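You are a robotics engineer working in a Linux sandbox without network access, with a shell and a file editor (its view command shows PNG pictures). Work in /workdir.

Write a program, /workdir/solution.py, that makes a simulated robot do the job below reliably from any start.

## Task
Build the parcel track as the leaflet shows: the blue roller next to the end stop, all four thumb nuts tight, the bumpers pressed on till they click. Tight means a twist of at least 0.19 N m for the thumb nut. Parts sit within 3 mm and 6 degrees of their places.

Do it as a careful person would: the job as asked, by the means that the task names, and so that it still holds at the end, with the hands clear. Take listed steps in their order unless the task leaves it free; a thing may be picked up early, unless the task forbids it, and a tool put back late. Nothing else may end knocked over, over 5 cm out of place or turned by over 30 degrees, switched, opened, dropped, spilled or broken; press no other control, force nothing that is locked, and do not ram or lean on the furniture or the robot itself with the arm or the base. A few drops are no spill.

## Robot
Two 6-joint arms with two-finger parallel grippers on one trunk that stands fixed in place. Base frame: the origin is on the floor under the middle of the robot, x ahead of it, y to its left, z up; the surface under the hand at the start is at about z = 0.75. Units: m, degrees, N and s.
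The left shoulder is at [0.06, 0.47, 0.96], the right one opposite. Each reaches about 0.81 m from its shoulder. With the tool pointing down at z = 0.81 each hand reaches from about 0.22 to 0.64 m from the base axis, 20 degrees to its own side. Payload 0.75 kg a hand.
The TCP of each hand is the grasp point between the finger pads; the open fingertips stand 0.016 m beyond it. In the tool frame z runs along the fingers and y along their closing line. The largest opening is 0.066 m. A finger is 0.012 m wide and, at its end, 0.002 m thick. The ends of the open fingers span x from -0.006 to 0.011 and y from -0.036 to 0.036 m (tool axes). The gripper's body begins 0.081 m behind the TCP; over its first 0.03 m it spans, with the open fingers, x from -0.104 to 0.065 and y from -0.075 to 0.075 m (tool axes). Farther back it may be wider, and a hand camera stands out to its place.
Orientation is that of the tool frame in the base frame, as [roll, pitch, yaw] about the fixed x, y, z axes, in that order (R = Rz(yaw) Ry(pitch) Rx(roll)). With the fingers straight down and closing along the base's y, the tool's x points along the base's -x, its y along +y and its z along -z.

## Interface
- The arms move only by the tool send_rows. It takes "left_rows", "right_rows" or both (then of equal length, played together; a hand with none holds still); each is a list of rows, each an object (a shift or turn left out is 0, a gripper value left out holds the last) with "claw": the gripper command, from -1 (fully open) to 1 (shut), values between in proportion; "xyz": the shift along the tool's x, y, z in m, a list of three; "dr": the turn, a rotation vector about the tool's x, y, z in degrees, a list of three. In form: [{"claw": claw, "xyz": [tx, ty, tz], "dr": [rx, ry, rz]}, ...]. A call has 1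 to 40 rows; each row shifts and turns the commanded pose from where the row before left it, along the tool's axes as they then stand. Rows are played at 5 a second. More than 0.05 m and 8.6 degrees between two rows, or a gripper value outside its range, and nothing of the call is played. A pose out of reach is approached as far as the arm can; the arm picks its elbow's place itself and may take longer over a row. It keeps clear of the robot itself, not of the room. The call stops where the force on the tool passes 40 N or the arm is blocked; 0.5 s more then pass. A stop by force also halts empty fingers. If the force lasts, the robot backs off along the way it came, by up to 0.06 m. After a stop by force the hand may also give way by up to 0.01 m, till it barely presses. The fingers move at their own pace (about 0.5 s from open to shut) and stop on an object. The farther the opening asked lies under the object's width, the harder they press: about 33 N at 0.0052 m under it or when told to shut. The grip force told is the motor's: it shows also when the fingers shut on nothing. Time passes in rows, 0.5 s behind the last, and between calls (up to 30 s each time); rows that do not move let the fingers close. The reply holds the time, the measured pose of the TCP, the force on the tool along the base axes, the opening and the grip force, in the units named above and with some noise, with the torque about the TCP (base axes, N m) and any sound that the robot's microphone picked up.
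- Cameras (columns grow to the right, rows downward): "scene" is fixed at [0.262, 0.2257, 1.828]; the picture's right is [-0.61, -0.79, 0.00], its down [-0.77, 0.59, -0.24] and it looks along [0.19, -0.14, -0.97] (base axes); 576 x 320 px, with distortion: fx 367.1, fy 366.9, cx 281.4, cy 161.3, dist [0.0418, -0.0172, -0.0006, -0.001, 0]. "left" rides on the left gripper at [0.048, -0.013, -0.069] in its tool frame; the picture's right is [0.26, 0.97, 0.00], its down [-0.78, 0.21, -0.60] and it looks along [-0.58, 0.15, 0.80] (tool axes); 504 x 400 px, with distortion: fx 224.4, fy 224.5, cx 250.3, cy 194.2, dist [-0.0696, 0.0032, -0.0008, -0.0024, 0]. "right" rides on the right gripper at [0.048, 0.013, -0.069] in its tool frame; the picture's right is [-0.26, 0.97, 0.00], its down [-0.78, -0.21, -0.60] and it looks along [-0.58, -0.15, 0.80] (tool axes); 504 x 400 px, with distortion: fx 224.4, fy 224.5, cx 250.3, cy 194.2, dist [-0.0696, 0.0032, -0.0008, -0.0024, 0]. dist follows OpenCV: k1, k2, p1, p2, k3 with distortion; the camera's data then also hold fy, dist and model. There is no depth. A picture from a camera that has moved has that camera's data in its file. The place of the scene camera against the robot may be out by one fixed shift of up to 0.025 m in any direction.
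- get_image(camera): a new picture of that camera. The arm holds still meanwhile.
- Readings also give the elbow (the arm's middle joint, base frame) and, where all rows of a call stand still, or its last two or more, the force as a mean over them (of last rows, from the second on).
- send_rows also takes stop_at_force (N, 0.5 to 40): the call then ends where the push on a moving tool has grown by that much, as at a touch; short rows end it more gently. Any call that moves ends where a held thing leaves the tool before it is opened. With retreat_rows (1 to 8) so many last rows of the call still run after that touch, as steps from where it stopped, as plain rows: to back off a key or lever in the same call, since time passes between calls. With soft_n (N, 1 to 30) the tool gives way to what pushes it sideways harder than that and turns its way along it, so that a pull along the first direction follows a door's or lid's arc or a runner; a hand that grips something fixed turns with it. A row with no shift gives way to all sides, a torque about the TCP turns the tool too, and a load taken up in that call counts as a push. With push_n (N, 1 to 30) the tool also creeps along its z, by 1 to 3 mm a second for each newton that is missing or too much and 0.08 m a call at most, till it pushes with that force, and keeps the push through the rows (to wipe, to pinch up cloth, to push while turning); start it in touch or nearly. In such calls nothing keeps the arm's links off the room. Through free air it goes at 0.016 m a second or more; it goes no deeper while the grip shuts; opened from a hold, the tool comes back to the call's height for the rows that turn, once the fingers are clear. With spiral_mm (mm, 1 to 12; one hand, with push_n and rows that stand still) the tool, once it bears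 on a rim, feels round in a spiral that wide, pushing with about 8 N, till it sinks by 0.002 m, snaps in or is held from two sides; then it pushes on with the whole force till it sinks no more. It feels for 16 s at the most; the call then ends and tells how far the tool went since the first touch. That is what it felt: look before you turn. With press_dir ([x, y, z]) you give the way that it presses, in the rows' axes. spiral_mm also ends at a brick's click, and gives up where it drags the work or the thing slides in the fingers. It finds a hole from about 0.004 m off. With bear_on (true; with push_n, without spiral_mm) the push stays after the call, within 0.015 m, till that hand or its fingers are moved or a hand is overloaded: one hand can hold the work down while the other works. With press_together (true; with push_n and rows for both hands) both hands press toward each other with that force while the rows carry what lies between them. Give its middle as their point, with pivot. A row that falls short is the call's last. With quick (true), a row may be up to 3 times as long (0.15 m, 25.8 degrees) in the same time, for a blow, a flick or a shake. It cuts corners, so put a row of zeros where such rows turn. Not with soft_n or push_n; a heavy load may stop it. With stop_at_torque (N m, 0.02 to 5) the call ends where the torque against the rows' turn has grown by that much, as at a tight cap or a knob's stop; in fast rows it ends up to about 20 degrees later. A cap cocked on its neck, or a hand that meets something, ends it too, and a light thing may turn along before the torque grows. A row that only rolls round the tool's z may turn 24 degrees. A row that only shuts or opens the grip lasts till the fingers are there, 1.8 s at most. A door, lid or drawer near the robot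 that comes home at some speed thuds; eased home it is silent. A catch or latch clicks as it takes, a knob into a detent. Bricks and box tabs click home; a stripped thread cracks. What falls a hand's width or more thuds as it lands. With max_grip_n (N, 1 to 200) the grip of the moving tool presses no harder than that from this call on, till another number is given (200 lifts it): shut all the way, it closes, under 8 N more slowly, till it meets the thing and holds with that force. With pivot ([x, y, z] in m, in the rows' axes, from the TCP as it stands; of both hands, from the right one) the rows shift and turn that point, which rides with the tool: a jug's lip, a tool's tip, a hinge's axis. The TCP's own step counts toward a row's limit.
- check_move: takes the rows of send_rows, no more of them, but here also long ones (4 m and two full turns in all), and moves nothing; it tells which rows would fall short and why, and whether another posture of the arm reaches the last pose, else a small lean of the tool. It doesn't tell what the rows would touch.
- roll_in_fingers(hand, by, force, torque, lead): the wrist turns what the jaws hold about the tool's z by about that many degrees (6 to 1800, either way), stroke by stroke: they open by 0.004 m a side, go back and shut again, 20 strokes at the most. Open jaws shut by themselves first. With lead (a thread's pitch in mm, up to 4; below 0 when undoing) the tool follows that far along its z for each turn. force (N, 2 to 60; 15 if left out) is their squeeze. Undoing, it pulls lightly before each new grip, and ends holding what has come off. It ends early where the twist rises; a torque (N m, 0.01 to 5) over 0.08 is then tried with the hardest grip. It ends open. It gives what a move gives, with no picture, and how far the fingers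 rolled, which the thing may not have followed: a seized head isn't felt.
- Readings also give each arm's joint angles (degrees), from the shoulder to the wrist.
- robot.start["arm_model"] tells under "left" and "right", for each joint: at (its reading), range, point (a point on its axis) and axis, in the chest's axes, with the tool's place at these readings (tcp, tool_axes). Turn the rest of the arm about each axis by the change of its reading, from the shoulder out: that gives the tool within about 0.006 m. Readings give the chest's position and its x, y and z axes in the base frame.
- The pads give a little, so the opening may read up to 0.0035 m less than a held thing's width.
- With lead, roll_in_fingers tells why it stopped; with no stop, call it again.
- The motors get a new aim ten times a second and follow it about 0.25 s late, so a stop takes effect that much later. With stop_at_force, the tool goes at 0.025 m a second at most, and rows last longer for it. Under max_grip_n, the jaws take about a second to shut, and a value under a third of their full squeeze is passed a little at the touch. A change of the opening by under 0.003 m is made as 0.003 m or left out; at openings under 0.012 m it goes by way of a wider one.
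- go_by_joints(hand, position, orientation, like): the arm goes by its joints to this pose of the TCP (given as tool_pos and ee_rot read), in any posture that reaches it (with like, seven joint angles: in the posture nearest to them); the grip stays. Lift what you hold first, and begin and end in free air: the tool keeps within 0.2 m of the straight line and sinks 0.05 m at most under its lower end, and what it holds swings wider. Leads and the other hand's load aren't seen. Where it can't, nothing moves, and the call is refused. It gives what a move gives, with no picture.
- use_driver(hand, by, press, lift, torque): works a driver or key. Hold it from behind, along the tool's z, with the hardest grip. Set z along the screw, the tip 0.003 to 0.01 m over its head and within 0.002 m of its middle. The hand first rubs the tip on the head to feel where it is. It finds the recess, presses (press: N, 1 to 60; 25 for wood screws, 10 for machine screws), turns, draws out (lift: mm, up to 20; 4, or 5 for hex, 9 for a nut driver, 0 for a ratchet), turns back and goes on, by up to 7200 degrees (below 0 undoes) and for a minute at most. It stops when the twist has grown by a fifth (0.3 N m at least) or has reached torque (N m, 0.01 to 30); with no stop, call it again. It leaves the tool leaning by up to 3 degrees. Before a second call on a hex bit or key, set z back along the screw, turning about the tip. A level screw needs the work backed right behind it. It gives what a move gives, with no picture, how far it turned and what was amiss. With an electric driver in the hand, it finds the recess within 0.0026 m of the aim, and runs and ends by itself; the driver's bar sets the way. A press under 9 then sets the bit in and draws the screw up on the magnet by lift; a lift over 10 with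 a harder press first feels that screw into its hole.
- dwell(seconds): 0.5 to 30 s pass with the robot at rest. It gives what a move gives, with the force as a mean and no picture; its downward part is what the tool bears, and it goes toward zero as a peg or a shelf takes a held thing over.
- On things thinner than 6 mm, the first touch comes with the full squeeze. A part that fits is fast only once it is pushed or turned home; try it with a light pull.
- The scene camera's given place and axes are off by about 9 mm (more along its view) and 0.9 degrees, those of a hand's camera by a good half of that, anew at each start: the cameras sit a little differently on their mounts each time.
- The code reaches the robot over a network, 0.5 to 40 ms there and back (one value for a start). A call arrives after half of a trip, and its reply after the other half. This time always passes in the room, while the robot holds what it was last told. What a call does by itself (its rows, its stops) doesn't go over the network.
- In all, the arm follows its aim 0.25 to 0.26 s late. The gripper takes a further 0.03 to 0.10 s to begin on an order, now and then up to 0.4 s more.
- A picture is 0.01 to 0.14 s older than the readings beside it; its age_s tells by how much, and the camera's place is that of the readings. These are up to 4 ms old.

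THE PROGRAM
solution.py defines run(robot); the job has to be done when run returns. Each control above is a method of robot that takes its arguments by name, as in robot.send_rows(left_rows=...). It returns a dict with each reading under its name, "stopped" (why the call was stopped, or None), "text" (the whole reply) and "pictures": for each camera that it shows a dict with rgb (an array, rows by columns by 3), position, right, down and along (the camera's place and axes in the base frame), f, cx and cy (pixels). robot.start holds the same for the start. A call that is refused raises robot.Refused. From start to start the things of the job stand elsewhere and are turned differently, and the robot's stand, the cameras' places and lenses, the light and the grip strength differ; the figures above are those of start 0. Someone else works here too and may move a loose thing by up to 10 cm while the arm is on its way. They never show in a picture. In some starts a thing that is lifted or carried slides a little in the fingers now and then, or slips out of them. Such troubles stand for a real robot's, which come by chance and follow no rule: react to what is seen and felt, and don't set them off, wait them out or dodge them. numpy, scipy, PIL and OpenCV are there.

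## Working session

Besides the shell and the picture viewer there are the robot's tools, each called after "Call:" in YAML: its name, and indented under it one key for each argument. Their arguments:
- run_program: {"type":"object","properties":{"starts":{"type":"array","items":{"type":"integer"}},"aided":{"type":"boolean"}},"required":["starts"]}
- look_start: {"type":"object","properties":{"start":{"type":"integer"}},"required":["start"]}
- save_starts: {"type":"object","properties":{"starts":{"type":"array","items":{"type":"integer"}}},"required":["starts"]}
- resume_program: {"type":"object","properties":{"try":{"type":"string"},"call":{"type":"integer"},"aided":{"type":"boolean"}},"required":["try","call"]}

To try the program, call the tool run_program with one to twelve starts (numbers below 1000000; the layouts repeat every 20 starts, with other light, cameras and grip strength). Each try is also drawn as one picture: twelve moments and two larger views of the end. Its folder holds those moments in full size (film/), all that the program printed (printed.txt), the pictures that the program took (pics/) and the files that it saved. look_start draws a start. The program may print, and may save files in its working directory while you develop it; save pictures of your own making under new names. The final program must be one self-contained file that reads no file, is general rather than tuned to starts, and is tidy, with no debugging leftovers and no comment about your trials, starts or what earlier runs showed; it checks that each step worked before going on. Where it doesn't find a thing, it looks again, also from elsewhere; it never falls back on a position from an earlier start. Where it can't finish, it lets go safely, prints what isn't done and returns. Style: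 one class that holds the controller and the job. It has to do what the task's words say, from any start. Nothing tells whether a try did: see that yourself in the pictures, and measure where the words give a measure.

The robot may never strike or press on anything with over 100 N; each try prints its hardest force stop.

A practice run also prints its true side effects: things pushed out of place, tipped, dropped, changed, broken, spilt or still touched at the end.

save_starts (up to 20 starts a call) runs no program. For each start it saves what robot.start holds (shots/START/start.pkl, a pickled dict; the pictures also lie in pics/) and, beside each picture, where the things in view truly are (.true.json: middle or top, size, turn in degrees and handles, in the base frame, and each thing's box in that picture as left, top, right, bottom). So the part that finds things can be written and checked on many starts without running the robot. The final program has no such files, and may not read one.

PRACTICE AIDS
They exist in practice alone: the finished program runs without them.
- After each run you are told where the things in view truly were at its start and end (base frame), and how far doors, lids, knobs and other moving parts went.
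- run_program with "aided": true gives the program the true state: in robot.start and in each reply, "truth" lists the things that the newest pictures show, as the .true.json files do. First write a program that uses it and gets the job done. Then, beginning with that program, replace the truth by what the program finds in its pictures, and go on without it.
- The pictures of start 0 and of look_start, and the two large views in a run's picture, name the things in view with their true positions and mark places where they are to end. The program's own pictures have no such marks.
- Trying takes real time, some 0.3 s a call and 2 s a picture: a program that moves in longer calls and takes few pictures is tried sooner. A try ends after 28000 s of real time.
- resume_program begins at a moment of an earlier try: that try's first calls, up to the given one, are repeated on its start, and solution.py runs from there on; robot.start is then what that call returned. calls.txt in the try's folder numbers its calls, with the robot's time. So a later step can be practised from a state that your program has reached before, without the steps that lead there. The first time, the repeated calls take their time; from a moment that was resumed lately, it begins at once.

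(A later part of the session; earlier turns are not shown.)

```bash
cd /workdir; sed -n 290,525p src/f_job.py; cat src/g_zflow.py
```

```text
        surface = skin(KINDS[kind]["solids"], 0.008)
        for yaw, y, height, x, roll in itertools.product((0, -20, 20), (0, -0.07, 0.07), (0.05, 0.07, 0.09),
                                                         (0.13, 0.17, 0.22), range(-50, 51, 10)):
            R = turn(EZ, yaw + 90 * SIDE[giver] * np.sign(grip[0, 3])) @ turn(EX, roll)
            H = pose((self.where("frame")[0, 3] - x, y, MAT_TOP + height), R)
            base = 15 * height + abs(yaw) / 30 + abs(y) * 7 + 3 * (H @ grip)[2, 1] ** 2
            if base < best[0] and not self.intrusion(relief, carry(H, surface)).any():
                base += self.effort(giver, H @ grip, relief, 0.05)
                for cost, S in spins:
                    cost += base + 3 * (H @ S @ G)[2, 1] ** 2
                    if cost < best[0]:
                        best = min(best, (cost + self.effort(other(giver), H @ S @ G, relief, 0.05), H, S),
                                   key=rating)
        return best

    def hand_over(self, giver, taker, name, G):
        """Pass a long part from hand to hand, low over the mat; G is the taker's grasp."""
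        body = self.bodies[name]
        grip = inverse(body["pose"])
        _, H, S = self.meeting(giver, name, grip, G)
        if H is None:
            raise RuntimeError(f"the hands cannot meet to pass {name} on")
        self.travel(giver, H @ grip)
        self.look(giver, name)
        body["pose"] = body["pose"] @ S
        hover = self.where(name) @ G @ pose((0, 0, -0.04))
        self.travel(taker, pose((0, 0.07 * SIDE[taker], 0)) @ hover, claw=-1)
        self.glide(taker, hover, 0.015)
        if not self.look(taker, name):
            self.glide(taker, pose((0, 0.07 * SIDE[taker], 0)) @ hover, 0.015)
            raise RuntimeError(f"{name} does not show in the other hand")
        self.grip(taker, name, G, -G[:3, 2])
        self.jaws(giver, self.opening[giver] + 0.018)
        self.held[giver] = None
        self.attach(taker, name)
        self.glide(giver, self.where(giver) @ pose((0, 0, -0.035)))
        self.glide(giver, pose((0, 0.07 * SIDE[giver], 0.01)) @ self.where(giver), 0.02)
        self.park(giver)

    def fetch(self, name, goal, hands=HANDS):
        """Get a part into a hand that can bring it to the goal, and tell which that is."""
        kind, here = self.bodies[name]["kind"], self.lying(name)
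        direct = {hand: self.plan(hand, name, [here, goal]) for hand in hands}
        hand = min(hands, key=lambda h: direct[h][0])
        ways = [(direct[hand][0], hand, None)]
        if direct[hand][0] > 4 and KINDS[kind]["spins"] is not EZ:
            for giver, taker in (HANDS, HANDS[::-1]):
                first = self.plan(giver, name, [here], passing=True, roll=90 * (abs(here[2, 2]) < 0.7))
                for roll in (0, 43) if kind == "guide" and first[1] is not None else (0,):
                    second = self.plan(taker, name, [goal], passing=True, roll=roll)
                    cost = first[0] / 2 + second[0] + roll / 15
                    if cost < min(ways, key=rating)[0]:
                        cost += self.meeting(giver, name, first[1], second[1])[0] / 3
                        ways.append((cost, taker, (giver, first, second)))
        cost, hand, passing = min(ways, key=rating)
        if not np.isfinite(cost):
            self.rake(name)
        picker, first = passing[:2] if passing else (hand, direct[hand])
        self.park(other(picker))
        self.pick(picker, name, *first[1:])
        if passing:
            self.hand_over(picker, hand, name, passing[2][1])
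        return hand

    def attach(self, hand, name):
        """The fingers have shut on a part, which centres it and squares it to them."""
        tool = self.where(hand)
        local = inverse(tool) @ self.where(name)
        along = self.axis(name) @ tool[:3, :3]
        square = Rotation.align_vectors([along * (1, 0, 1)], [along])[0].as_matrix()
        local = pose(local[:3, 3] * (1, 0, 1), square @ local[:3, :3])
        self.put(name, hand, tool @ local, (1.2, 0.4, 1.2), (0.8, 2, 0.8), tool[:3, :3])
        self.held[hand] = name

    def release(self, hand, name, parent, T):
        """Let go of a part that is to come to rest at T, and draw back."""
        kind, G = self.bodies[name]["kind"], inverse(self.bodies[name]["pose"])
        up = unit(np.cross(self.where(name)[:3, 0], self.where(hand)[:3, 1])) if KINDS[kind]["spins"] is not EZ else EZ
        self.relax(hand)
        self.jaws(hand, self.room(kind, G))
        self.held[hand] = None
        self.put(name, parent, T, 1.5, 1.2)
        self.glide(hand, pose(0.035 * up * np.sign(up[2])) @ self.where(hand), 0.006)

    def line_up(self, hand, name, seat, entry, U=None):
        """Bring a held part just over its seat; returns the tool's pose for a shift of the part from that seat.

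        The other hand's camera comes to watch a long part from the side."""
        body = self.bodies[name]
        for relief in (self.relief(), self.relief() - 0.004, None):
            if U is None:
                U = self.stance(hand, body["kind"], self.where("frame") @ seat, inverse(body["pose"]), relief)[1]
        if U is None:
            raise RuntimeError(f"the {hand} hand cannot bring {name} to its place")
        turned = inverse(self.where("frame")) @ U

        def over(height, aside=(0, 0)):
            return self.where("frame") @ pose((*aside, height)) @ turned @ inverse(body["pose"])

        self.travel(hand, over(entry + 0.016))
        if KINDS[body["kind"]]["spins"] is not EZ:
            self.face(other(hand), self.landmark(other(hand), name, seat), 0.17, self.axis(name))
        self.frame_seen = False
        for attempt in range(3):
            self.watch(hand, name)
            if self.miss(hand, over(entry + 0.006)) < 0.002:
                break
            if not attempt:
                self.settle(hand, over(entry + 0.013), 0.003, 1)
            self.glide(hand, over(entry + 0.006), 0.005)
            self.settle(hand, over(entry + 0.006))
        if not self.frame_seen:
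            raise RuntimeError("the frame is not where it was")
        return over

    def landmark(self, hand, name, seat):
        """The point to look at when a part goes into its seat: its middle or, of a guide, the hand's own end."""
        own_end = SIDE[hand] * STUD_Y * (self.bodies[name]["kind"] == "guide")
        return carry(self.where("frame"), seat[:3, 3] + (0, own_end, 0.01))

    def watch(self, hand, name, touched=False):
        """Look how a held part sits in the fingers and over the frame; a touch may have turned it in them."""
        if not self.holds(hand, name):
            raise RuntimeError(f"{name} has slipped out of the {hand} hand")
        body, attended = self.bodies[name], not self.at_home(other(hand))
        if touched or attended:
            swing = lever(body["pose"][:3, 3] - (0, 0, 0.011))
            play = spread((1, 0, 0.7) if attended else (0.3, 0, 0.3), (0, 2 if touched else 1, 0))
            self.cov[body["span"], body["span"]] += swing @ play @ swing.T
        from_aside = attended and self.look(other(hand), name)
        self.look(hand, name, wary=not from_aside)

    def ends_over(self, name, seat):
        """Where a part's two ends are from the middle of its seat, in the frame's axes."""
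        return carry(inverse(self.where("frame")) @ self.where(name), self.ends(name)) - seat[:3, 3]

    def height_over(self, name, seat):
        return self.ends_over(name, seat)[:, 2].max()

    def lower(self, hand, name, seat, over, height, aside):
        """Whether a held part goes down to a height over its seat."""
        self.glide(hand, over(height - 0.0045, aside), 0.004, free=False)
        self.watch(hand, name, touched=True)
        return self.height_over(name, seat) < height

    def thread(self, hand, name, seat, entry, heights):
        """Lower a held part into its seat by stages. Where it lands on the rim, lift it and try a little aside;
        a part that spans the rails also gives way to the rail on which one end has caught."""
        over, shift = self.line_up(hand, name, seat, entry), 0.0
        body = self.bodies[name]
        spans, lie = body["kind"] in ("steel", "blue", "stop"), self.axis(name) @ self.where(hand)[:3, :3]
        for attempt in range(14):
            aside = beside(attempt) * (0.3 if spans else 1, 1) + (shift, 0)
            self.settle(hand, over(entry + 0.004, aside), 0.001)
            if all(self.lower(hand, name, seat, over, height, aside * (height == heights[0])) for height in heights):
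                return
            low, high = sorted(self.ends_over(name, seat), key=lambda end: end[2])
            if spans and high[2] > low[2] + 0.003:
                shift = np.clip(shift - 0.0011 * np.sign(high[0]), -0.003, 0.003)
            self.glide(hand, raised(self.where(hand), entry + 0.004 - (low[2] + high[2]) / 2), 0.005, free=False)
            if self.axis(name) @ self.where(hand)[:3, :3] @ lie < np.cos(np.radians(20)):
                raise RuntimeError(f"{name} has turned in the fingers")
            self.glide(hand, over(entry + 0.008), 0.005)
            self.watch(hand, name, touched=True)
        raise RuntimeError(f"{name} does not go into its place")

    def sits(self, name, seat):
        """Whether both ends of a part are at their places in a seat."""
        ends = carry(inverse(seat) @ inverse(self.where("frame")) @ self.where(name), self.ends(name))
        if KINDS[self.bodies[name]["kind"]]["spins"] is EZ:
            return np.linalg.norm(ends.mean(0)) < 0.004
        return (np.abs(np.abs(ends) - np.abs(self.ends(name))) < (0.004, 0.003, 0.0027)).all()

    def confirm(self, hand, name, seat):
        """See that a part sits in its seat, if need be from other sides too."""
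        poses, seated = [], self.where("frame") @ seat
        for attempt in range(3):
            if attempt:
                self.park(other(hand))
                T = self.face(hand, self.landmark(hand, name, seat), 0.15, self.axis(name), poses)
                poses += [] if T is None else [T]
            view = self.picture(hand if self.at_home(other(hand)) else other(hand))
            self.measure(view, "frame")
            self.put(name, "frame", self.where("frame") @ seat, 1.0, 0.6)
            if self.measure(view, name, 0.4, ASKEW):
                seated = self.where(name)
                if self.sits(name, seat):
                    self.put(name, "frame", self.where("frame") @ seat, 1.0, 0.6)
                    self.bodies[name]["fitted"] = True
                    return
        self.put(name, "frame", seated, 3, 2)
        raise RuntimeError(f"{name} does not sit in its place")

    def free_spots(self, name, relief):
        """Where a part can be laid down: where it came from or, but for the end stop, on the mat before the frame."""
        body = self.bodies[name]
        shape, spots = KINDS[body["kind"]], [body["rest"]] if "rest" in body else []
        if body["kind"] == "stop":
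            return spots
        half = shape["size"][2] / 2
        footprint = skin(shape["solids"], 0.005) * (1, 1, 0) + (0, 0, 0.0125 - half)
        spots += [self.where("bench") @ pose((x, y, MAT_TOP - RAIL_TOP + half), turn(EZ, 90))
                  for x in np.arange(-0.131, -0.22, -0.021) for y in np.arange(-0.24, 0.25, 0.04)]
        return [T for T in spots if not self.intrusion(relief, carry(T, footprint)).any()]

    def set_down(self, hand, name, next_grasp=None, spots=None):
        """Lay a held part on a free spot, which suits the (hand, grasp) that is to take it next. Where its grasp
        won't do for that, it falls the last millimetres, or lands on one end and swings level in the fingers."""
        body, relief, best = self.bodies[name], self.relief(), (np.inf, None, None)
        kind, spots = body["kind"], spots or self.free_spots(name, relief)
        tilts = [] if self.round(name) else [(0.002, tilt) for tilt in (-12, 12, -24, 24, -36, 36)]
        for drop, tilt in [(0, 0), (0.006, 0), *tilts, (0.012, 0), (0.02, 0)]:
            swing = motion(np.r_[0, 0, 0, np.radians(tilt) * EY], (0, 0, 0.011))
            for T in spots:
                cost, U = self.stance(hand, kind, raised(T, drop), inverse(body["pose"]) @ swing, relief)
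                if next_grasp and cost < best[0]:
                    cost += min(99, self.stance(next_grasp[0], kind, T, next_grasp[1], relief)[0])
                best = min(best, (cost, U, T), key=rating)
            if best[1] is not None:
                break
        _, U, T = best
        if U is None:
            raise RuntimeError(f"there is no room to put {name} down")
        above = 0.03 + 0.7 * KINDS[kind]["size"][0] * np.sin(np.radians(abs(tilt)))
        self.travel(hand, raised(U, above) @ inverse(body["pose"]) @ swing)
        for attempt in range(8):
            self.watch(hand, name, touched=bool(attempt))
            low = pose((*3 * beside(attempt), -0.002)) @ U @ inverse(body["pose"]) @ swing
            self.settle(hand, raised(low, above), 0.002, 2)
            self.glide(hand, low, 0.004, free=False)
            if self.where(hand)[2, 3] < low[2, 3] + 0.007 or tilt or attempt == 7:
                break
            self.glide(hand, raised(low, above), 0.006)
        body["pose"] = inverse(swing) @ body["pose"]
        self.release(hand, name, None, pose(np.r_[self.where(name)[:2, 3], T[2, 3]], U[:3, :3]))
        self.look(hand, name)

    # ------------------------------------------------------------ the job

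    def fit_long(self, name, seat):
        """Put a roller, the end stop or a guide into its seat; a guide slides down its studs by itself."""
        kind = self.bodies[name]["kind"]
        entry = dict(stop=STOP_DEPTH, guide=STUD_TOP).get(kind, ROLLER_ENTRY)
        drop = 0 if kind != "guide" else 0.014 if seat[0, 3] > 0 else 0.004
        hand = self.fetch(name, self.where("frame") @ raised(seat, drop))
        heights = [entry - drop - 0.004, 0.0035]
        self.thread(hand, name, raised(seat, drop), entry - drop, heights[heights[0] < 0.006:])
        self.release(hand, name, "frame", self.where("frame") @ seat)
        self.confirm(hand, name, seat)
        self.park(other(hand))

    def steps(self):
        """The kinds of parts with their seats, in the leaflet's order."""
        slots = [pose((0, y, -0.008)) for y in SLOT_Y]
        roller = self.choose("steel", 0)
        near = sum(self.plan("left", roller, [self.where("frame") @ slot])[0] < 3.5 for slot in slots[:6])
        return ([("steel", slot) for slot in slots[:near][::-1] + slots[near:6]]
                + [("blue", slots[6]), ("stop", pose((0, STOP_Y, 0.031 - STOP_DEPTH)))]
                + [("guide", pose((x, 0, 0.007), turn(EZ, 90))) for x in (RAIL_X, -RAIL_X)]
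                + [("nut", pose((x, y, 0.023))) for y in (-STUD_Y, STUD_Y) for x in (RAIL_X, -RAIL_X)]
                + [("bumper", pose((x, PEG_Y, 0.011))) for x in (RAIL_X, -RAIL_X)])

    def loose(self, *kinds):
        return [name for name in self.parts(*kinds) if not self.bodies[name]["fitted"]]

    def choose(self, kind, attempt):
        """The part to fit next; one that is on the frame or on other things comes first."""
        for dip in (0.92, 0.75, 0.98):
            if not self.loose(kind):
                self.survey()
                self.seek(kind, dip=dip)
        middle = carry(self.where("frame"), (RAIL_X if kind == "guide" else -0.15, 0, 0))
        names = sorted(self.loose(kind), key=lambda name: np.linalg.norm(self.where(name)[:3, 3] - middle))
        if not names:
            raise RuntimeError(f"no {KINDS[kind]['title']} is to be found")
        aloft = [name for name in names if self.where(name)[2, 3] > MAT_TOP + KINDS[kind]["size"][2] / 2 + 0.006]
        return (aloft or names)[attempt % len(aloft or names)]

    def dropped_in(self, kind, seat):
        """Look whether a part that has gone missing is in its seat; tells whether that finishes the step."""
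        T = self.where("frame") @ seat
        name, hand = self.enter(kind, T), HANDS[int(T[1, 3] < 0)]
        body = self.bodies[name]
        self.put(name, "frame", T, (2, 2, 4), 2)
        self.face(hand, self.landmark(hand, name, seat), 0.15, self.axis(name))
        body["lost"] = self.look(hand, name, wary=False) < 0.55
        body["fitted"] = not body["lost"] and not self.round(name) and self.sits(name, seat)
        return body["fitted"]

    def fit(self, kind, seat, attempt):
        """One try at filling a seat."""
        for hand in HANDS:
            self.bias[hand][:] = 0
            if self.adrift[hand]:
                self.park(hand)
        begun = any(self.bodies[name]["parent"] for name in self.loose(kind))
        if attempt and self.missing(kind) and not begun and self.dropped_in(kind, seat):
            return
        if attempt and kind == "guide":
            self.find_fallen_guides()
        dict(nut=self.fit_nut, bumper=self.fit_bumper).get(kind, self.fit_long)(self.choose(kind, attempt), seat)
        self.jostle()

    def accomplish(self, kind, seat):
        for attempt in range(9):
            try:
                if attempt:
                    self.let_go()
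                    self.survey()
                return self.fit(kind, seat, attempt)
            except self.troubles as trouble:
                reason = str(trouble)
        raise RuntimeError(reason)

    def let_go(self):
        """Put down what the hands hold, or leave it where it sticks, and take them out of the way."""
        for hand in sorted(HANDS, key=lambda h: self.held[h] is not None):
            name, low = self.held[hand], self.where(hand)[2, 3] < RAIL_TOP + 0.08
            self.relax(hand)
            if not name or not self.holds(hand, name):
                if name:
                    self.held[hand], self.bodies[name]["lost"] = None, True
                self.jaws(hand, self.opening[hand] + 0.01)
            elif low and self.round(name) and not self.comes_up(hand):
                self.release(hand, name, "frame", pose(self.where(name)[:3, 3]))
                low = False
            if low:
                self.glide(hand, raised(self.where(hand), 0.035), 0.006)
            if self.held[hand]:
                self.set_down(hand, name)
            self.park(hand)

    def build(self):
        try:
            self.prepare()
            for kind, seat in self.steps():
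                self.accomplish(kind, seat)
        except self.troubles as trouble:
            print(f"Stopped: {trouble}.")
        try:
            self.let_go()
        except self.troubles as trouble:
            print(f"The hands are not clear: {trouble}.")
        for kind, shape in KINDS.items():
            missing = shape["count"] - len(self.parts(kind)) + len(self.loose(kind))
            if missing:
                print(f"Not fitted: {missing} x {shape['title']}.")
```

```bash
cd /workdir; cat src/g_stray.py src/d_parts.py; cat src/x_dev.py; cat mk.sh
```

```text
    # ------------------------------------------------------------ parts that have gone astray

    def refute(self, name):
        """A close look does not show a part where it was thought to be."""
        self.bodies[name]["lost"] = True
        self.mirages.append((self.bodies[name]["kind"], self.where(name)[:3, 3]))
        raise RuntimeError(f"{name} is not where it was")

    def refuted(self, kind, T):
        return any(k == kind and np.linalg.norm(T[:2, 3] - at[:2]) < 0.015 for k, at in self.mirages)

    def visit(self, name, distance):
        """Point the nearer hand's camera at a loose part, and tell which hand that is."""
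        at = self.where(name)[:3, 3]
        hand = HANDS[int(at[1] < 0)]
        self.park(other(hand))
        self.face(hand, at, distance, EZ if self.round(name) else self.axis(name), dip=0.8)
        return hand

    def rake_strokes(self, name, U, relief):
        """Strokes that get a part at U out of a tight spot: the cost, the tool's first pose, and its way. The part
        is pushed from behind or, where the fingertips don't fit behind a guide, lengthwise past the frame's end."""
        kind, mat = self.bodies[name]["kind"], inverse(self.where("bench")) @ U
        length, width, height = KINDS[kind]["size"]
        footprint = skin(KINDS[kind]["solids"], 0.005) * (1, 1, 0) + (0, 0, 0.0125 - height / 2)
        crowding = sum(self.intrusion(relief, carry(U, footprint + y * EY)).any() for y in np.arange(8) * 0.01)
        if crowding > 5 or not inside(carry(mat, footprint + 0.05 * EY), MAT).all():
            return
        strokes = [(10 * abs(offset) - 900 * behind, (offset, -width / 2 - behind, 0), 0.05 * EY, (0, -20, 20, -40, 40))
                   for offset in ([0] if self.round(name) else length * np.arange(-3, 4) * 0.15)
                   for behind in (0.012, 0.009, 0.006, 0.004, 0.002, -0.002, -0.004)]
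        for ahead in (EX, -EX) if kind == "guide" else ():
            if not self.intrusion(relief, carry(U, footprint * (1, 0.3, 1) + 0.11 * ahead))[0]:
                strokes += [(300 * y - 2 - 10 * abs(carry(mat, 0.11 * ahead)[1]), y * EY - (length / 2 + 0.012) * ahead,
                             0.12 * ahead, ahead[0] * np.array([15, 25])) for y in (0, 0.002, 0.004)]
        for (cost, tips, way, leans), roll in itertools.product(strokes, (0, 10, 20, 25, 30)):
            for lean, heading in itertools.product(leans, (0, 180)):
                T = pose(tips + (0.007 - height / 2) * EZ, turn(EX, -roll) @ turn(EY, -lean) @ turn(EZ, heading))
                yield cost + crowding + roll / 20 + abs(lean) / 40, U @ T @ pinch(np.zeros(3), 0, 0), U[:3, :3] @ way

    def rake(self, name):
        """Push a part that lies too tight for a grip into the open with the shut fingertips.
        The step fails all the same, so that it is begun anew."""
        if not self.look(self.visit(name, 0.17), name):
            self.refute(name)
        kind, relief, here = self.bodies[name]["kind"], self.relief([name]), level(self.where(name), "frame")
        options = [(cost + self.effort(hand, T, relief, 0), hand, T, way)
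                   for yaw in range(0, 360, 30 if self.round(name) else 180)
                   for cost, T, way in self.rake_strokes(name, here @ pose(rotation=turn(EZ, yaw)), relief)
                   for hand in HANDS if kind != "stop"]
        for cost, hand, T, way in sorted(options, key=rating):
            if np.isfinite(cost) and all(np.isfinite(self.effort(hand, pose(share * way) @ T, relief, 0))
                                         for share in np.linspace(0, 1, 16)):
                self.log("RAKE", cost, hand, (inverse(self.lying(name)) @ T)[:3, 3], T[:3, 2], way)  # DEV
                over = raised(T, KINDS[kind]["size"][2])
                self.park(other(hand))
                self.travel(hand, raised(T, 0.04), claw=1)
                self.look(hand, name, wary=False)
                self.glide(hand, over, 0.005)
                self.settle(hand, over, 0.0008)
                self.glide(hand, T, 0.003, free=False)
                self.glide(hand, pose(way) @ T, 0.003, free=False)
                self.glide(hand, raised(pose(way - 0.008 * unit(way)) @ T, 0.05), 0.008)
                break
        raise RuntimeError(f"neither hand can get at {name}")

    def find_fallen_guides(self):
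        """Look for a missing guide on top of other things, by its colour, and find out how the loose ones lie."""
        for hand in HANDS:
            self.park(hand)
        view, bench = self.picture("scene"), self.where("bench")
        camera, (_, turns) = self.where(view["name"]), postures("guide", False)[0]
        if self.missing("guide"):
            view["blind"] = view["robot"] | silhouette(view, camera, self.things(["frame"] + self.parts("steel")), 1)
            hits = search(view, camera, KINDS["guide"]["solids"], RAIL_TOP - 0.015,
                          bench[:2, 3:] + ((-0.24, 0.1), (-0.3, 0.3)), turns, 0.0025, bench, (0, 1, 1))
            self.log("FALLEN", [(round(s, 2), T[:3, 3]) for s, T in hits[:4]])  # DEV
            for T in [T for score, T in hits if score > (0.8 if self.refuted("guide", T) else 0.6)][:1]:
                self.enter("guide", T)
        for name in self.loose("guide"):
            if self.bodies[name]["parent"] is None:
                self.pin_down(name, view)

    def pin_down(self, name, from_above):
        """Find how a guide lies, from above and from the side; with no holes on top it lies on its side."""
        T, eye = level(self.where(name), "guide"), self.where(from_above["name"])[:3, 3]
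        T[:3, 3] += (eye - T[:3, 3]) * (RAIL_TOP - 0.015 - T[2, 3]) / (eye[2] - T[2, 3])
        self.put(name, None, T, (7, 7, 18), (7, 7, 3), T[:3, :3])
        self.measure(from_above, name)
        view = self.picture(self.visit(name, 0.2))
        self.measure(view, "frame")
        body, options = self.bodies[name], []
        unrolled = body["pose"]
        for roll in (0, -18, 18, -36, 36):
            body["pose"] = unrolled @ pose(rotation=turn(EX, roll))
            self.measure(view, name, least=np.inf)
            options.append((view["fit"]["count"] * (1 - abs(roll) / 360), body["pose"]))
        body["pose"] = max(options, key=rating)[1]
        if not self.measure(view, name):
            self.refute(name)
        T, flat = self.where(name), MAT_TOP + KINDS["guide"]["size"][2] / 2
        if T[2, 3] < flat + 0.004:
            T = pose((*T[:2, 3], flat), level(T, "guide")[:3, :3])
        self.log("HOLES", self.shows_holes(view, T), T[:3, 3], T[2, :3], self.tru(name))  # DEV
        self.put(name, None, T @ pose(rotation=turn(EX, 0 if self.shows_holes(view, T) else 90)), (1.5, 1.5, 1), 0.6)

    def shows_holes(self, view, T):
        """Whether the top of a guide at T has a dark spot wherever a hole should be in sight."""
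        for x in (-STUD_Y, STUD_Y):
            patch = np.stack(np.meshgrid(x + np.linspace(-0.014, 0.014, 29), (-0.002, 0, 0.002), 0.007), -1)[:, :, 0]
            pixels = project(view, carry(inverse(self.where(view["name"])) @ T, patch))
            if within(view, pixels).all() and not sample(view["robot"].astype(np.float32), pixels).any():
                brightness = sample(view["rgb"].sum(2), pixels).mean(0)
                if brightness.min() > 0.7 * np.percentile(brightness, 70):
                    return False
        return True
# ---------------------------------------------------------------- the kit

# Colours of each material's top and flank in a picture whose mat is as bright as given here.
PAINT = dict(mat=((100, 114, 110), (73, 76, 73)), table=((150, 142, 105), (100, 95, 70)),
             wood=((140, 110, 70), (95, 75, 48)), robot=((35, 35, 35), (30, 30, 30)),
             rail=((145, 153, 156), (65, 72, 73)), floor=((69, 75, 78), (32, 37, 36)),
             chrome=((190, 192, 192), (135, 138, 138)),
             steel=((185, 190, 190), (135, 140, 140)), peg=((130, 136, 134), (93, 97, 95)),
             black=((35, 38, 38), (35, 38, 38)), blue=((63, 107, 175), (38, 62, 100)),
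             guide=((200, 170, 60), (125, 105, 35)), hole=((60, 50, 15), (60, 50, 15)),
             nut=((43, 45, 47), (36, 38, 40)), bore=((11, 12, 13), (11, 12, 13)),
             brass=((160, 125, 40), (75, 56, 22)),
             bumper=((194, 99, 45), (165, 84, 38)), stop=((155, 60, 51), (135, 50, 42)))

# The frame's origin is its middle at the height of the rails' tops; x runs across it and y along it.
MAT, MAT_TOP, RAIL_TOP = ((-0.25, 0.124), (-0.44, 0.44)), 0.758, 0.804
RAIL_X, STUD_Y, PEG_Y, STOP_Y = 0.076, 0.115, 0.184, -0.182
SLOT_Y = 0.046 * np.arange(3, -4, -1)
STUD_TOP, PEG_TOP, FLOOR, STOP_DEPTH, ROLLER_ENTRY = 0.0235, 0.017, -0.0365, 0.026, 0.021

# Heights over its seat at which a nut meets the stud and its thread, the thread's pitch, and the twist asked for.
NUT_ENTRY, THREAD, PITCH, TIGHT = 0.0095, 0.006, 0.001, 0.19

# The tilts at which a nut can rest on the mat with the heights of its middle, the steps in which it is righted,
# and how far its knob is from its middle.
NUT_RESTS, NEXT_TILT, KNOB = {0: 0.009, 38: 0.011, 90: 0.0126, 180: 0.009}, {180: 90, 90: 0, 38: 0}, 0.003


def frame_solids():
    bottom, groove = MAT_TOP - RAIL_TOP, -0.012
    solids = [box((-0.068, 0.068), (-0.2, 0.2), (bottom, FLOOR), "floor")]
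    for x in (-RAIL_X, RAIL_X):
        xs = (x - 0.008, x + 0.008)
        sides = [[(0.2, groove), (0.2, 0)]]
        for y in SLOT_Y:
            sides += [[(y + s * 0.0047, groove), (y + s * 0.0047, -0.004), (y + s * 0.0063, 0)] for s in (1, -1)]
        sides += [[(STOP_Y + s * 0.0036, groove), (STOP_Y + s * 0.0036, -0.003), (STOP_Y + s * 0.0055, 0)]
                  for s in (1, -1)] + [[(-0.2, groove), (-0.2, 0)]]
        solids += [polyhedron([(a, b, c) for a in xs for b, c in first + second], "rail")
                   for first, second in zip(sides[::2], sides[1::2])]
        solids += [box(xs, (-0.2, 0.2), (bottom, -STOP_DEPTH), "rail"),
                   box(xs, (STOP_Y + 0.0036, 0.2), (-STOP_DEPTH, groove), "rail"),
                   box(xs, (-0.2, STOP_Y - 0.0036), (-STOP_DEPTH, groove), "rail"),
                   box(np.sign(x) * np.array([0.0845, 0.087]), (STOP_Y - 0.012, STOP_Y + 0.012), (bottom, 0), "rail")]
        solids += [cylinder((x, y, 0), (x, y, STUD_TOP), 0.0025, "steel", step=0.0015) for y in (-STUD_Y, STUD_Y)]
        solids.append(cylinder((x, PEG_Y, 0), (x, PEG_Y, PEG_TOP), 0.0037, "peg", rims=(0,), step=0.0015))
    return solids


def bench_solids():
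    """Mat, table and the ledge behind them, in the axes that the frame has at first."""
    top = MAT_TOP - RAIL_TOP
    return [box(*MAT, (top - 0.008, top), "mat", edges=False),
            box((-0.272, 0.15), (-0.8, 0.8), (top - 0.05, top - 0.008), "table", edges=False),
            box((0.124, 0.133), (-0.44, 0.44), (top, top + 0.026), "wood", edges=False)]


def roller_solids(paint):
    return [cylinder((-0.0642, 0, 0), (0.0642, 0, 0), 0.013, paint, step=0.002),
            cylinder((-0.066, 0, 0), (0.066, 0, 0), 0.0108, paint, sides=False, step=0.001),
            cylinder((-0.0662, 0, 0), (0.0662, 0, 0), 0.0093, "black", sides=False, step=0.0015),
            cylinder((-0.0828, 0, 0), (0.0828, 0, 0), 0.0039, "chrome", step=0.0015)]


def bore(x, mouth, radius, paint):
    return cylinder((x, 0, 0.75 * mouth), (x, 0, 1.006 * mouth), radius, paint, rims=(1,), sides=False, step=0.001)


# Each part has its origin in its middle, its length along x and its width, between the fingers, along y.
# It looks the same when turned about spins, and counts as found where its template matches with that score.
KINDS = dict(
    stop=dict(title="end stop",
              solids=[box((-0.0824, 0.0824), (-0.0024, 0.0024), (-0.0304, 0.0304), "stop")],
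              count=1, size=(0.166, 0.006, 0.062), spins=None, score=0.64),
    guide=dict(title="side guide",
               solids=[box((-0.155, 0.155), (-0.0075, 0.0075), (-0.007, 0.007), "guide")]
               + [bore(x, z, 0.0037, "hole") for x in (-STUD_Y, STUD_Y) for z in (0.007, -0.007)],
               count=2, size=(0.31, 0.015, 0.014), spins=None, score=0.66),
    blue=dict(title="blue roller",
              solids=roller_solids("blue"), count=1, size=(0.166, 0.026, 0.026), spins=EX, score=0.6),
    steel=dict(title="steel roller",
               solids=roller_solids("chrome"), count=6, size=(0.166, 0.026, 0.026), spins=EX, score=0.53),
    bumper=dict(title="bumper",
                solids=[cylinder((0, 0, -0.01), (0, 0, 0.008), 0.0139, "bumper", step=0.001),
                        cylinder((0, 0, -0.011), (0, 0, 0.01), 0.012, "bumper", sides=False, step=0.001),
                        cylinder((0, 0, 0.01), (0, 0, 0.011), 0.008, "bumper", rims=(1,), sides=False, step=0.001)],
                count=2, size=(0.028, 0.028, 0.022), spins=EZ, score=0.78),
    nut=dict(title="thumb nut",
             solids=[cylinder((0, 0, -0.003), (0, 0, 0.008), 0.0126, "nut", step=0.001),
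                     cylinder((0, 0, -0.0035), (0, 0, 0.009), 0.0116, "nut", sides=False, step=0.001),
                     cylinder((0, 0, -0.009), (0, 0, -0.0035), 0.0068, "brass", rims=(0,), step=0.001),
                     bore(0, 0.009, 0.0032, "bore"), bore(0, -0.009, 0.0032, "bore")],
             count=4, size=(0.025, 0.025, 0.018), spins=EZ, score=0.78))


def postures(kind, toppled):
    """The heights of its middle at which a part may lie on the mat, each with the turns that it may have there."""
    if KINDS[kind]["spins"] is not EZ:
        return [(KINDS[kind]["size"][2] / 2, [turn(EZ, yaw) for yaw in range(0, 180, 5 if kind == "guide" else 10)])]
    if kind != "nut" or not toppled:
        return [(KINDS[kind]["size"][2] / 2, [np.eye(3)])]
    return [(height, [turn(EZ, yaw) @ turn(EY, tilt) for yaw in range(0, 360, 15 if tilt % 180 else 360)])
            for tilt, height in NUT_RESTS.items()]


def variants(kind):
    """Turns that leave a part looking the same and that a grasp may make use of."""
    if kind in ("nut", "bumper"):
        return [pose(rotation=turn(EZ, a)) for a in range(0, 360, 10)]
    rolls = range(-36, 37, 4) if kind in ("steel", "blue") else [0]
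    return [pose(rotation=turn(EZ, a) @ turn(EX, b)) for a in (0, 180) for b in rolls]


def pinch(point, lean, depth):
    """The pose of a leaning tool whose fingertips reach so far past a point."""
    R = turn(EY, -lean) @ DOWN
    return pose(point - R @ (0.0025, 0, 0.016 - depth), R)


def grasp(kind, lean, offset=0.0, roll=0.0):
    """The tool's pose on a part: leaning along it, offset from its middle and rolled about its length."""
    height, depth, lowest = dict(steel=(0, 0.007, -0.008), blue=(0, 0.007, -0.008), stop=(0.016, 0.008, 0.006),
                                 guide=(0, 0.005, -0.0045), nut=(KNOB, 0.007, -0.005),
                                 bumper=(0.002, 0.008, -0.006))[kind]
    if roll % 90:
        depth, lowest = 0.008, -1
    T = pinch((offset, 0, height), lean, depth)
    T[2, 3] += max(0, lowest - carry(T, FINGERTIP)[:, 2].min())
    return pose(rotation=turn(EX, roll)) @ T


def tipping_grasps(first, last, leans=(10, 5, 0, 15, 20), depths=(0.006, 0.004, 0.002)):
    """Grasps with their costs that lean one way on a nut at its first tilt, and the other way at its last."""
    return [(0.012 / depth, pose(rotation=turn(EZ, 90 - 90 * side))
             @ pinch(KNOB * EZ, lean + side * (first + last) / 2, depth))
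            for depth in depths for lean in leans for side in (1, -1)]


def level(T, kind):
    """The pose of a part that lies flat, with the heading and place that T has."""
    heading = np.arctan2(T[1, 0], T[0, 0]) if kind not in ("nut", "bumper") else 0.0
    return pose(T[:3, 3], about_z(heading))


import pickle,time
np.set_printoptions(precision=4,suppress=True,linewidth=170)
NAMES={'steel roller':'steel','brake roller':'blue','side guide':'guide','thumb nut':'nut','entry bumper':'bumper','end stop':'stop'}
STD='clock,tool_pos,ee_rot,contact_force,torque,opening,gripper_force,joint angles,elbow,chest position,chest axes,truth,mean force,right joints allow a turn about the tool\'s z of,left joints allow a turn about the tool\'s z of,'.split(',')
def mmdeg(d): return '[%s|%s]'%(' '.join('%.1f'%(x*1e3) for x in d[:3]),' '.join('%.1f'%np.degrees(x) for x in d[3:]))
RING=[]
class Dev(ParcelTrack):
    def __init__(s,robot,state=None):
        s.n=0;s.truth=[];s.moves=[];s.sends=[];s.logf=open('log.txt','w');s.calls=0
        class R:
            start=robot.start;Refused=robot.Refused
            def __getattr__(_,k):
                def f(**kw):
                    r=getattr(robot,k)(**kw);s.calls+=1;s.truth=r.get('truth',s.truth)
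                    if k=='get_image': s.raw=r['pictures'][kw['camera']]
                    else:
                        ex=[l for l in r['text'].split('\n') if l.split(':')[0].replace('left_','').replace('right_','') not in STD]
                        if ex or r['stopped']: s.log('  TEXT',k,ex,r['stopped'])
                    return r
                return f
        if state: s.adrift=dict.fromkeys(HANDS,False);s.frame_seen=False;s.__dict__.update(state);s.robot=R();s.troubles=(RuntimeError,ValueError,robot.Refused);s.moves=[];s.sends=[]
        else: super().__init__(R())
    def checkpoint(s,tag):
        d={k:v for k,v in s.__dict__.items() if k not in('robot','troubles','logf','moves','sends','raw')};d['last']={k:v for k,v in s.last.items() if k!='pictures'}
        pickle.dump(d,open('ck_%s.pkl'%tag,'wb'));s.log('CHECKPOINT',tag)
    def believe(s,hand,aim):
        if hand in s.aim: s.log('  BELIEVE',hand,np.round(np.degrees(aim-s.aim[hand]),1))
        super().believe(hand,aim)
    def log(s,*a): print('%d %.0f'%(s.calls,s.last['clock']),*a,file=s.logf,flush=True)
    def picture(s,eye):
        v=super().picture(eye);s.n+=1;v['n']=s.n
        im=(255*(v['rgb']/np.percentile(v['rgb'],99)).clip(0,1)**.7).astype(np.uint8)[:,:,::-1]
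        v['im']=cv2.resize(im,None,fx=2,fy=2,interpolation=cv2.INTER_CUBIC);s.flush(v)
        RING.append((s.n,pickle.dumps(dict(raw=s.raw,eye=eye,truth=s.truth,state={k:getattr(s,k) for k in('q','opening','held','mount','aim')},cov=s.cov.astype(np.float32),bodies={k:{a:b for a,b in d.items() if a!='solids'} for k,d in s.bodies.items()}))));del RING[:-14]
        if eye=='scene': open('v%03d.pkl'%s.n,'wb').write(RING[-1][1])
        return v
    def spill(s):
        for n,b in RING: open('v%03d.pkl'%n,'wb').write(b)
    def flush(s,v): cv2.imwrite('v%03d.jpg'%v['n'],v['im'] if v['name'][0]=='s' else v['im'][::-1,::-1])
    def err(s,name):
        k=s.bodies[name].get('kind');p=s.where(name)[:3,3]
        c=[np.array(t['centre']) for t in s.truth if NAMES.get(t['name'])==k]
        return np.round((p-min(c,key=lambda c:np.linalg.norm(c-p)))*1e3,1) if c else ''
    def tru(s,name):
        k=s.bodies[name].get('kind');p=s.where(name)[:3,3];c=[t for t in s.truth if NAMES.get(t['name'])==k]
        return {a:b for a,b in min(c,key=lambda t:np.linalg.norm(np.array(t['centre'])-p)).items() if a not in('box','name','size')} if c else None
    def measure(s,v,name,*a,**k):
        t=time.process_time();r=super().measure(v,name,*a,**k);f=v['fit']
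        s.log('  v%03d'%v['n'],v['name'][0],name,'ok' if r else 'NO','%.2f'%f['share'],f['count'],mmdeg(f['twist']),'far %.1f'%f.get('far',0),'SHIFTED' if v['shifted'] else '',s.err(name) if 'kind' in s.bodies[name] else '','%.1fs'%(time.process_time()-t))
        for p,g in zip(f.get('pixels',[]),f.get('good',[])): cv2.circle(v['im'],tuple(np.round(((p+.5)*2-.5)*16).astype(int)),18,((0,255,0) if name=='frame' else (255,255,0)) if g else (0,0,255),-1,cv2.LINE_AA,4)
        s.flush(v);return r
    def drive(s,hand,path,free=True,claw=None,pause=0):
        q0=s.q[hand];way=s.lead(hand,path)[1];super().drive(hand,path,free,claw,pause)
        s.moves.append((hand,q0,path[-1],s.aim[hand],s.q[hand],way,len(path),free,s.held[hand],s.last[hand+'_contact_force']))
        s.log('    drive',hand[0],len(path),mmdeg(difference(s.where(hand),s.tool_at(hand,path[-1]))),np.round(np.degrees(s.q[hand]-path[-1]),2),way.astype(int),'F',s.last[hand+'_contact_force'])
    def send(s,hand,aims,claws=None,free=True):
        q0=s.q[hand];a0=s.aim[hand];super().send(hand,aims,claws,free)
        s.sends.append(dict(hand=hand,q0=q0,a0=a0,aims=aims,q=s.q[hand],F=s.last[hand+'_contact_force'],T=s.last[hand+'_torque'],t=s.last['clock'],call=s.calls,held=s.held[hand],op=s.opening[hand]))
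    def fit(s,kind,seat,attempt):
        if not attempt: s.k=getattr(s,'k',0)+1
        s.log('STEP',s.k,kind,seat[:3,3],attempt)
        try: super().fit(kind,seat,attempt)
        except Exception as e:
            s.spill();import traceback;s.log('FAIL',s.k,kind,e,[f.name for f in traceback.extract_tb(e.__traceback__) if f.name not in('f','fit')]);s.fails=getattr(s,'fails',0)+1
            if s.fails>12: raise SystemError('too many')
            raise
        s.checkpoint('%02d'%s.k)
    def let_go(s):
        try: super().let_go()
        except RuntimeError as e:
            import traceback;s.log('FAIL','let_go',e,[f.name for f in traceback.extract_tb(e.__traceback__) if f.name not in('f','fit')]);raise
    def twist(s,hand):
        r=super().twist(hand);n=[n for n in s.parts('nut') if 'turned' in s.bodies[n] and np.linalg.norm(s.where(n)[:3,3]-s.where(hand)[:3,3])<.04]
        s.log('    tw %.2f'%r,'turned %.0f'%s.bodies[n[0]]['turned'] if n else '',s.last[hand+'_torque'],s.last[hand+'_contact_force'],s.opening[hand]);return r
    def look(s,eye,name,wary=True):
        r=super().look(eye,name,wary)
        if s.bodies[name]['kind']=='nut' and 'turned' in s.bodies[name] and s.bodies[name]['parent']=='frame': s.log('    NUT',s.tru(name),'%.0f'%s.bodies[name]['turned'],'at',np.round(s.where(name)[:3,3],4))
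        return r
    def dump(s):
        for h in HANDS: s.log(h,'offset',np.round(np.degrees(s.bodies[h]['offset']),2),'base',mmdeg(difference(s.where(h+' base'),shoulder(h))),'mount',mmdeg(difference(s.bodies[h+' camera']['pose'],s.mount[h])))
        if 'frame' in s.bodies: s.log('frame',mmdeg(difference(s.where('frame'),np.eye(4))))
def traced(n):
    def f(s,*a,**k):
        s.log('>',n,*[x for x in a if isinstance(x,(str,float,int))]);r=getattr(ParcelTrack,n)(s,*a,**k)
        if n=='plan' and r[1] is not None: s.log('  plan %.1f'%r[0],'grasp',np.round(r[1][:3,3]*1e3),'tool z',np.round((r[2]@r[1])[:3,2],2),'q',np.round(np.degrees(s.solve(a[0],r[2]@r[1]))))
        if n in('jaws','press','relax'): s.log('    op',s.opening[a[0]],s.last[a[0]+'_gripper_force'],'F',s.last[a[0]+'_contact_force'],s.last[a[0]+'_torque'],'at',np.round(s.where(a[0])[:3,3],4))
        if n in('height_over','misfit'): s.log('    '+n+' %.1f'%(r*1e3))
        if n=='face': s.log('    face',a[0],*(('dist %.0f'%(1e3*np.linalg.norm(carry(r,s.mount[a[0]][:3,3])-a[1])),np.round(r[:3,:3]@LINE_OF_SIGHT,2),np.round(np.degrees(s.q[a[0]]))) if r is not None else ('NONE',)))
        if n=='sits': s.log('    sits',r,np.round(1e3*(np.abs(carry(inverse(a[1])@inverse(s.where('frame'))@s.where(a[0]),s.ends(a[0])))-np.abs(s.ends(a[0]))).ravel(),1))
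        if n=='spanner': s.log('  spanner',r[0],'lean %.1f'%np.degrees(np.arccos(-r[1][2,2])),r[1][:3,3],*s.arc(r[0],carry(s.where('frame'),a[1][:3,3]),r[1],s.relief([a[0]])))
        if n in('inspect','set_down'): m=a[n=='set_down'];s.log('    AXIS',np.round(s.axis(m),2),s.err(m),s.tru(m))
        if n.startswith('fit_'): s.log('DONE',a[0],s.tru(a[0]))
        return r
    setattr(Dev,n,f)
for n in 'fetch grip find_fingers find_frame learn_arm spot plan pick insert thread line_up release jaws press relax park height_over travel hand_over fit_long fit_nut fit_bumper screw start_nut take spanner sits confirm face survey seek push_home seize comes_up set_down inspect stand_up dropped_in rake pin_down find_fallen_guides'.split():
    if hasattr(ParcelTrack,n): traced(n)
def run(robot):
    import base64,zlib
    s=Dev(robot,pickle.loads(zlib.decompress(base64.b64decode(STATE))) if 'STATE' in globals() else None)
    try: experiment(s)
    except Exception:
        import traceback;s.spill();print(traceback.format_exc().splitlines()[-1]);s.log(traceback.format_exc())
    s.dump()
#!/bin/bash
# mk.sh experiment.py [checkpoint.pkl]
cd /workdir; cat src/a_geom.py src/c_vision.py src/b_arm.py src/d_parts.py src/e_core.py src/f_job.py src/g_*.py src/x_dev.py $1 > solution.py 2>/dev/null
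[ -n "$2" ] && python3 -c "
import base64,zlib,pickle,sys
b=open('$2','rb').read();print('\nSTATE=%r'%base64.b64encode(zlib.compress(b)).decode());print('resume at call',pickle.loads(b)['calls'],file=sys.stderr)" >> solution.py
python3 -c "import ast;ast.parse(open('solution.py').read())"
```

```bash
cd /workdir; tail -25 runs/049_start205/calls.txt | cut -c1-260; ls runs/049_start205/pics | tail; ls runs/049_start205/film; echo; tail -70 runs/049_start196/calls.txt | cut -c1-200; ls runs/049_start196/pics | tail -40
```

```text
288 557.9 s send_rows
289 565.2 s send_rows
290 566.1 s send_rows
291 568.3 s send_rows
292 569.5 s send_rows
293 570.6 s send_rows
294 571.6 s send_rows
295 572.5 s send_rows
296 573.6 s send_rows
297 574.5 s send_rows
298 575.5 s send_rows
299 576.6 s send_rows
300 577.5 s send_rows
301 578.4 s send_rows
302 579.6 s send_rows
303 580.5 s send_rows
304 581.4 s send_rows
305 582.5 s send_rows
306 583.5 s send_rows
307 584.4 s send_rows
308 585.5 s send_rows
309 586.4 s send_rows
310 587.4 s send_rows
311 588.5 s send_rows
312 589.4 s send_rows
313_left.json
313_left.png
316_right.json
316_right.png
317_left.json
317_left.png
324_right.json
324_right.png
325_left.json
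325_left.png
00_0s.png
01_21s.png
02_50s.png
03_91s.png
04_118s.png
05_147s.png
06_191s.png
07_245s.png
08_310s.png
09_411s.png
10_500s.png
11_589s.png

689 1651.0 s send_rows
690 1652.2 s send_rows
691 1653.1 s send_rows
692 1654.2 s send_rows
693 1660.2 s send_rows
694 1660.3 s get_image
695 1673.1 s send_rows
696 1673.1 s get_image
697 1679.7 s send_rows
698 1679.7 s get_image
699 1689.6 s send_rows
700 1689.7 s get_image
701 1693.5 s send_rows
702 1693.5 s get_image
703 1697.7 s send_rows
704 1697.8 s get_image
705 1701.9 s send_rows
706 1701.9 s get_image
707 1707.8 s send_rows
708 1711.8 s send_rows
709 1711.8 s get_image
710 1715.7 s send_rows
711 1715.7 s get_image
712 1720.2 s send_rows
713 1720.2 s get_image
714 1724.1 s send_rows
715 1724.2 s get_image
716 1731.0 s send_rows
717 1731.0 s get_image
718 1741.3 s send_rows
719 1741.3 s get_image
720 1745.2 s send_rows
721 1745.2 s get_image
722 1749.5 s send_rows
723 1749.5 s get_image
724 1753.5 s send_rows
725 1753.5 s get_image
726 1759.3 s send_rows
727 1763.8 s send_rows
728 1763.8 s get_image
729 1767.8 s send_rows
730 1767.8 s get_image
731 1772.3 s send_rows
732 1772.3 s get_image
733 1776.3 s send_rows
734 1776.3 s get_image
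735 1783.2 s send_rows
736 1783.2 s get_image
737 1793.3 s send_rows
738 1793.3 s get_image
739 1797.2 s send_rows
740 1797.2 s get_image
741 1801.7 s send_rows
742 1801.7 s get_image
743 1805.7 s send_rows
744 1805.7 s get_image
745 1811.7 s send_rows
746 1815.6 s send_rows
747 1815.7 s get_image
748 1819.6 s send_rows
749 1819.6 s get_image
750 1824.2 s send_rows
751 1824.2 s get_image
752 1828.0 s send_rows
753 1828.0 s get_image
754 1829.8 s send_rows
755 1831.0 s send_rows
756 1831.9 s send_rows
757 1833.0 s send_rows
758 1839.0 s send_rows
761_right.json
761_right.png
763_right.json
763_right.png
765_scene.json
765_scene.png
767_left.json
767_left.png
769_left.json
769_left.png
771_left.json
771_left.png
773_left.json
773_left.png
776_right.json
776_right.png
778_right.json
778_right.png
780_right.json
780_right.png
782_right.json
782_right.png
784_scene.json
784_scene.png
786_left.json
786_left.png
788_left.json
788_left.png
790_left.json
790_left.png
792_left.json
792_left.png
795_right.json
795_right.png
797_right.json
797_right.png
799_right.json
799_right.png
801_right.json
801_right.png
```

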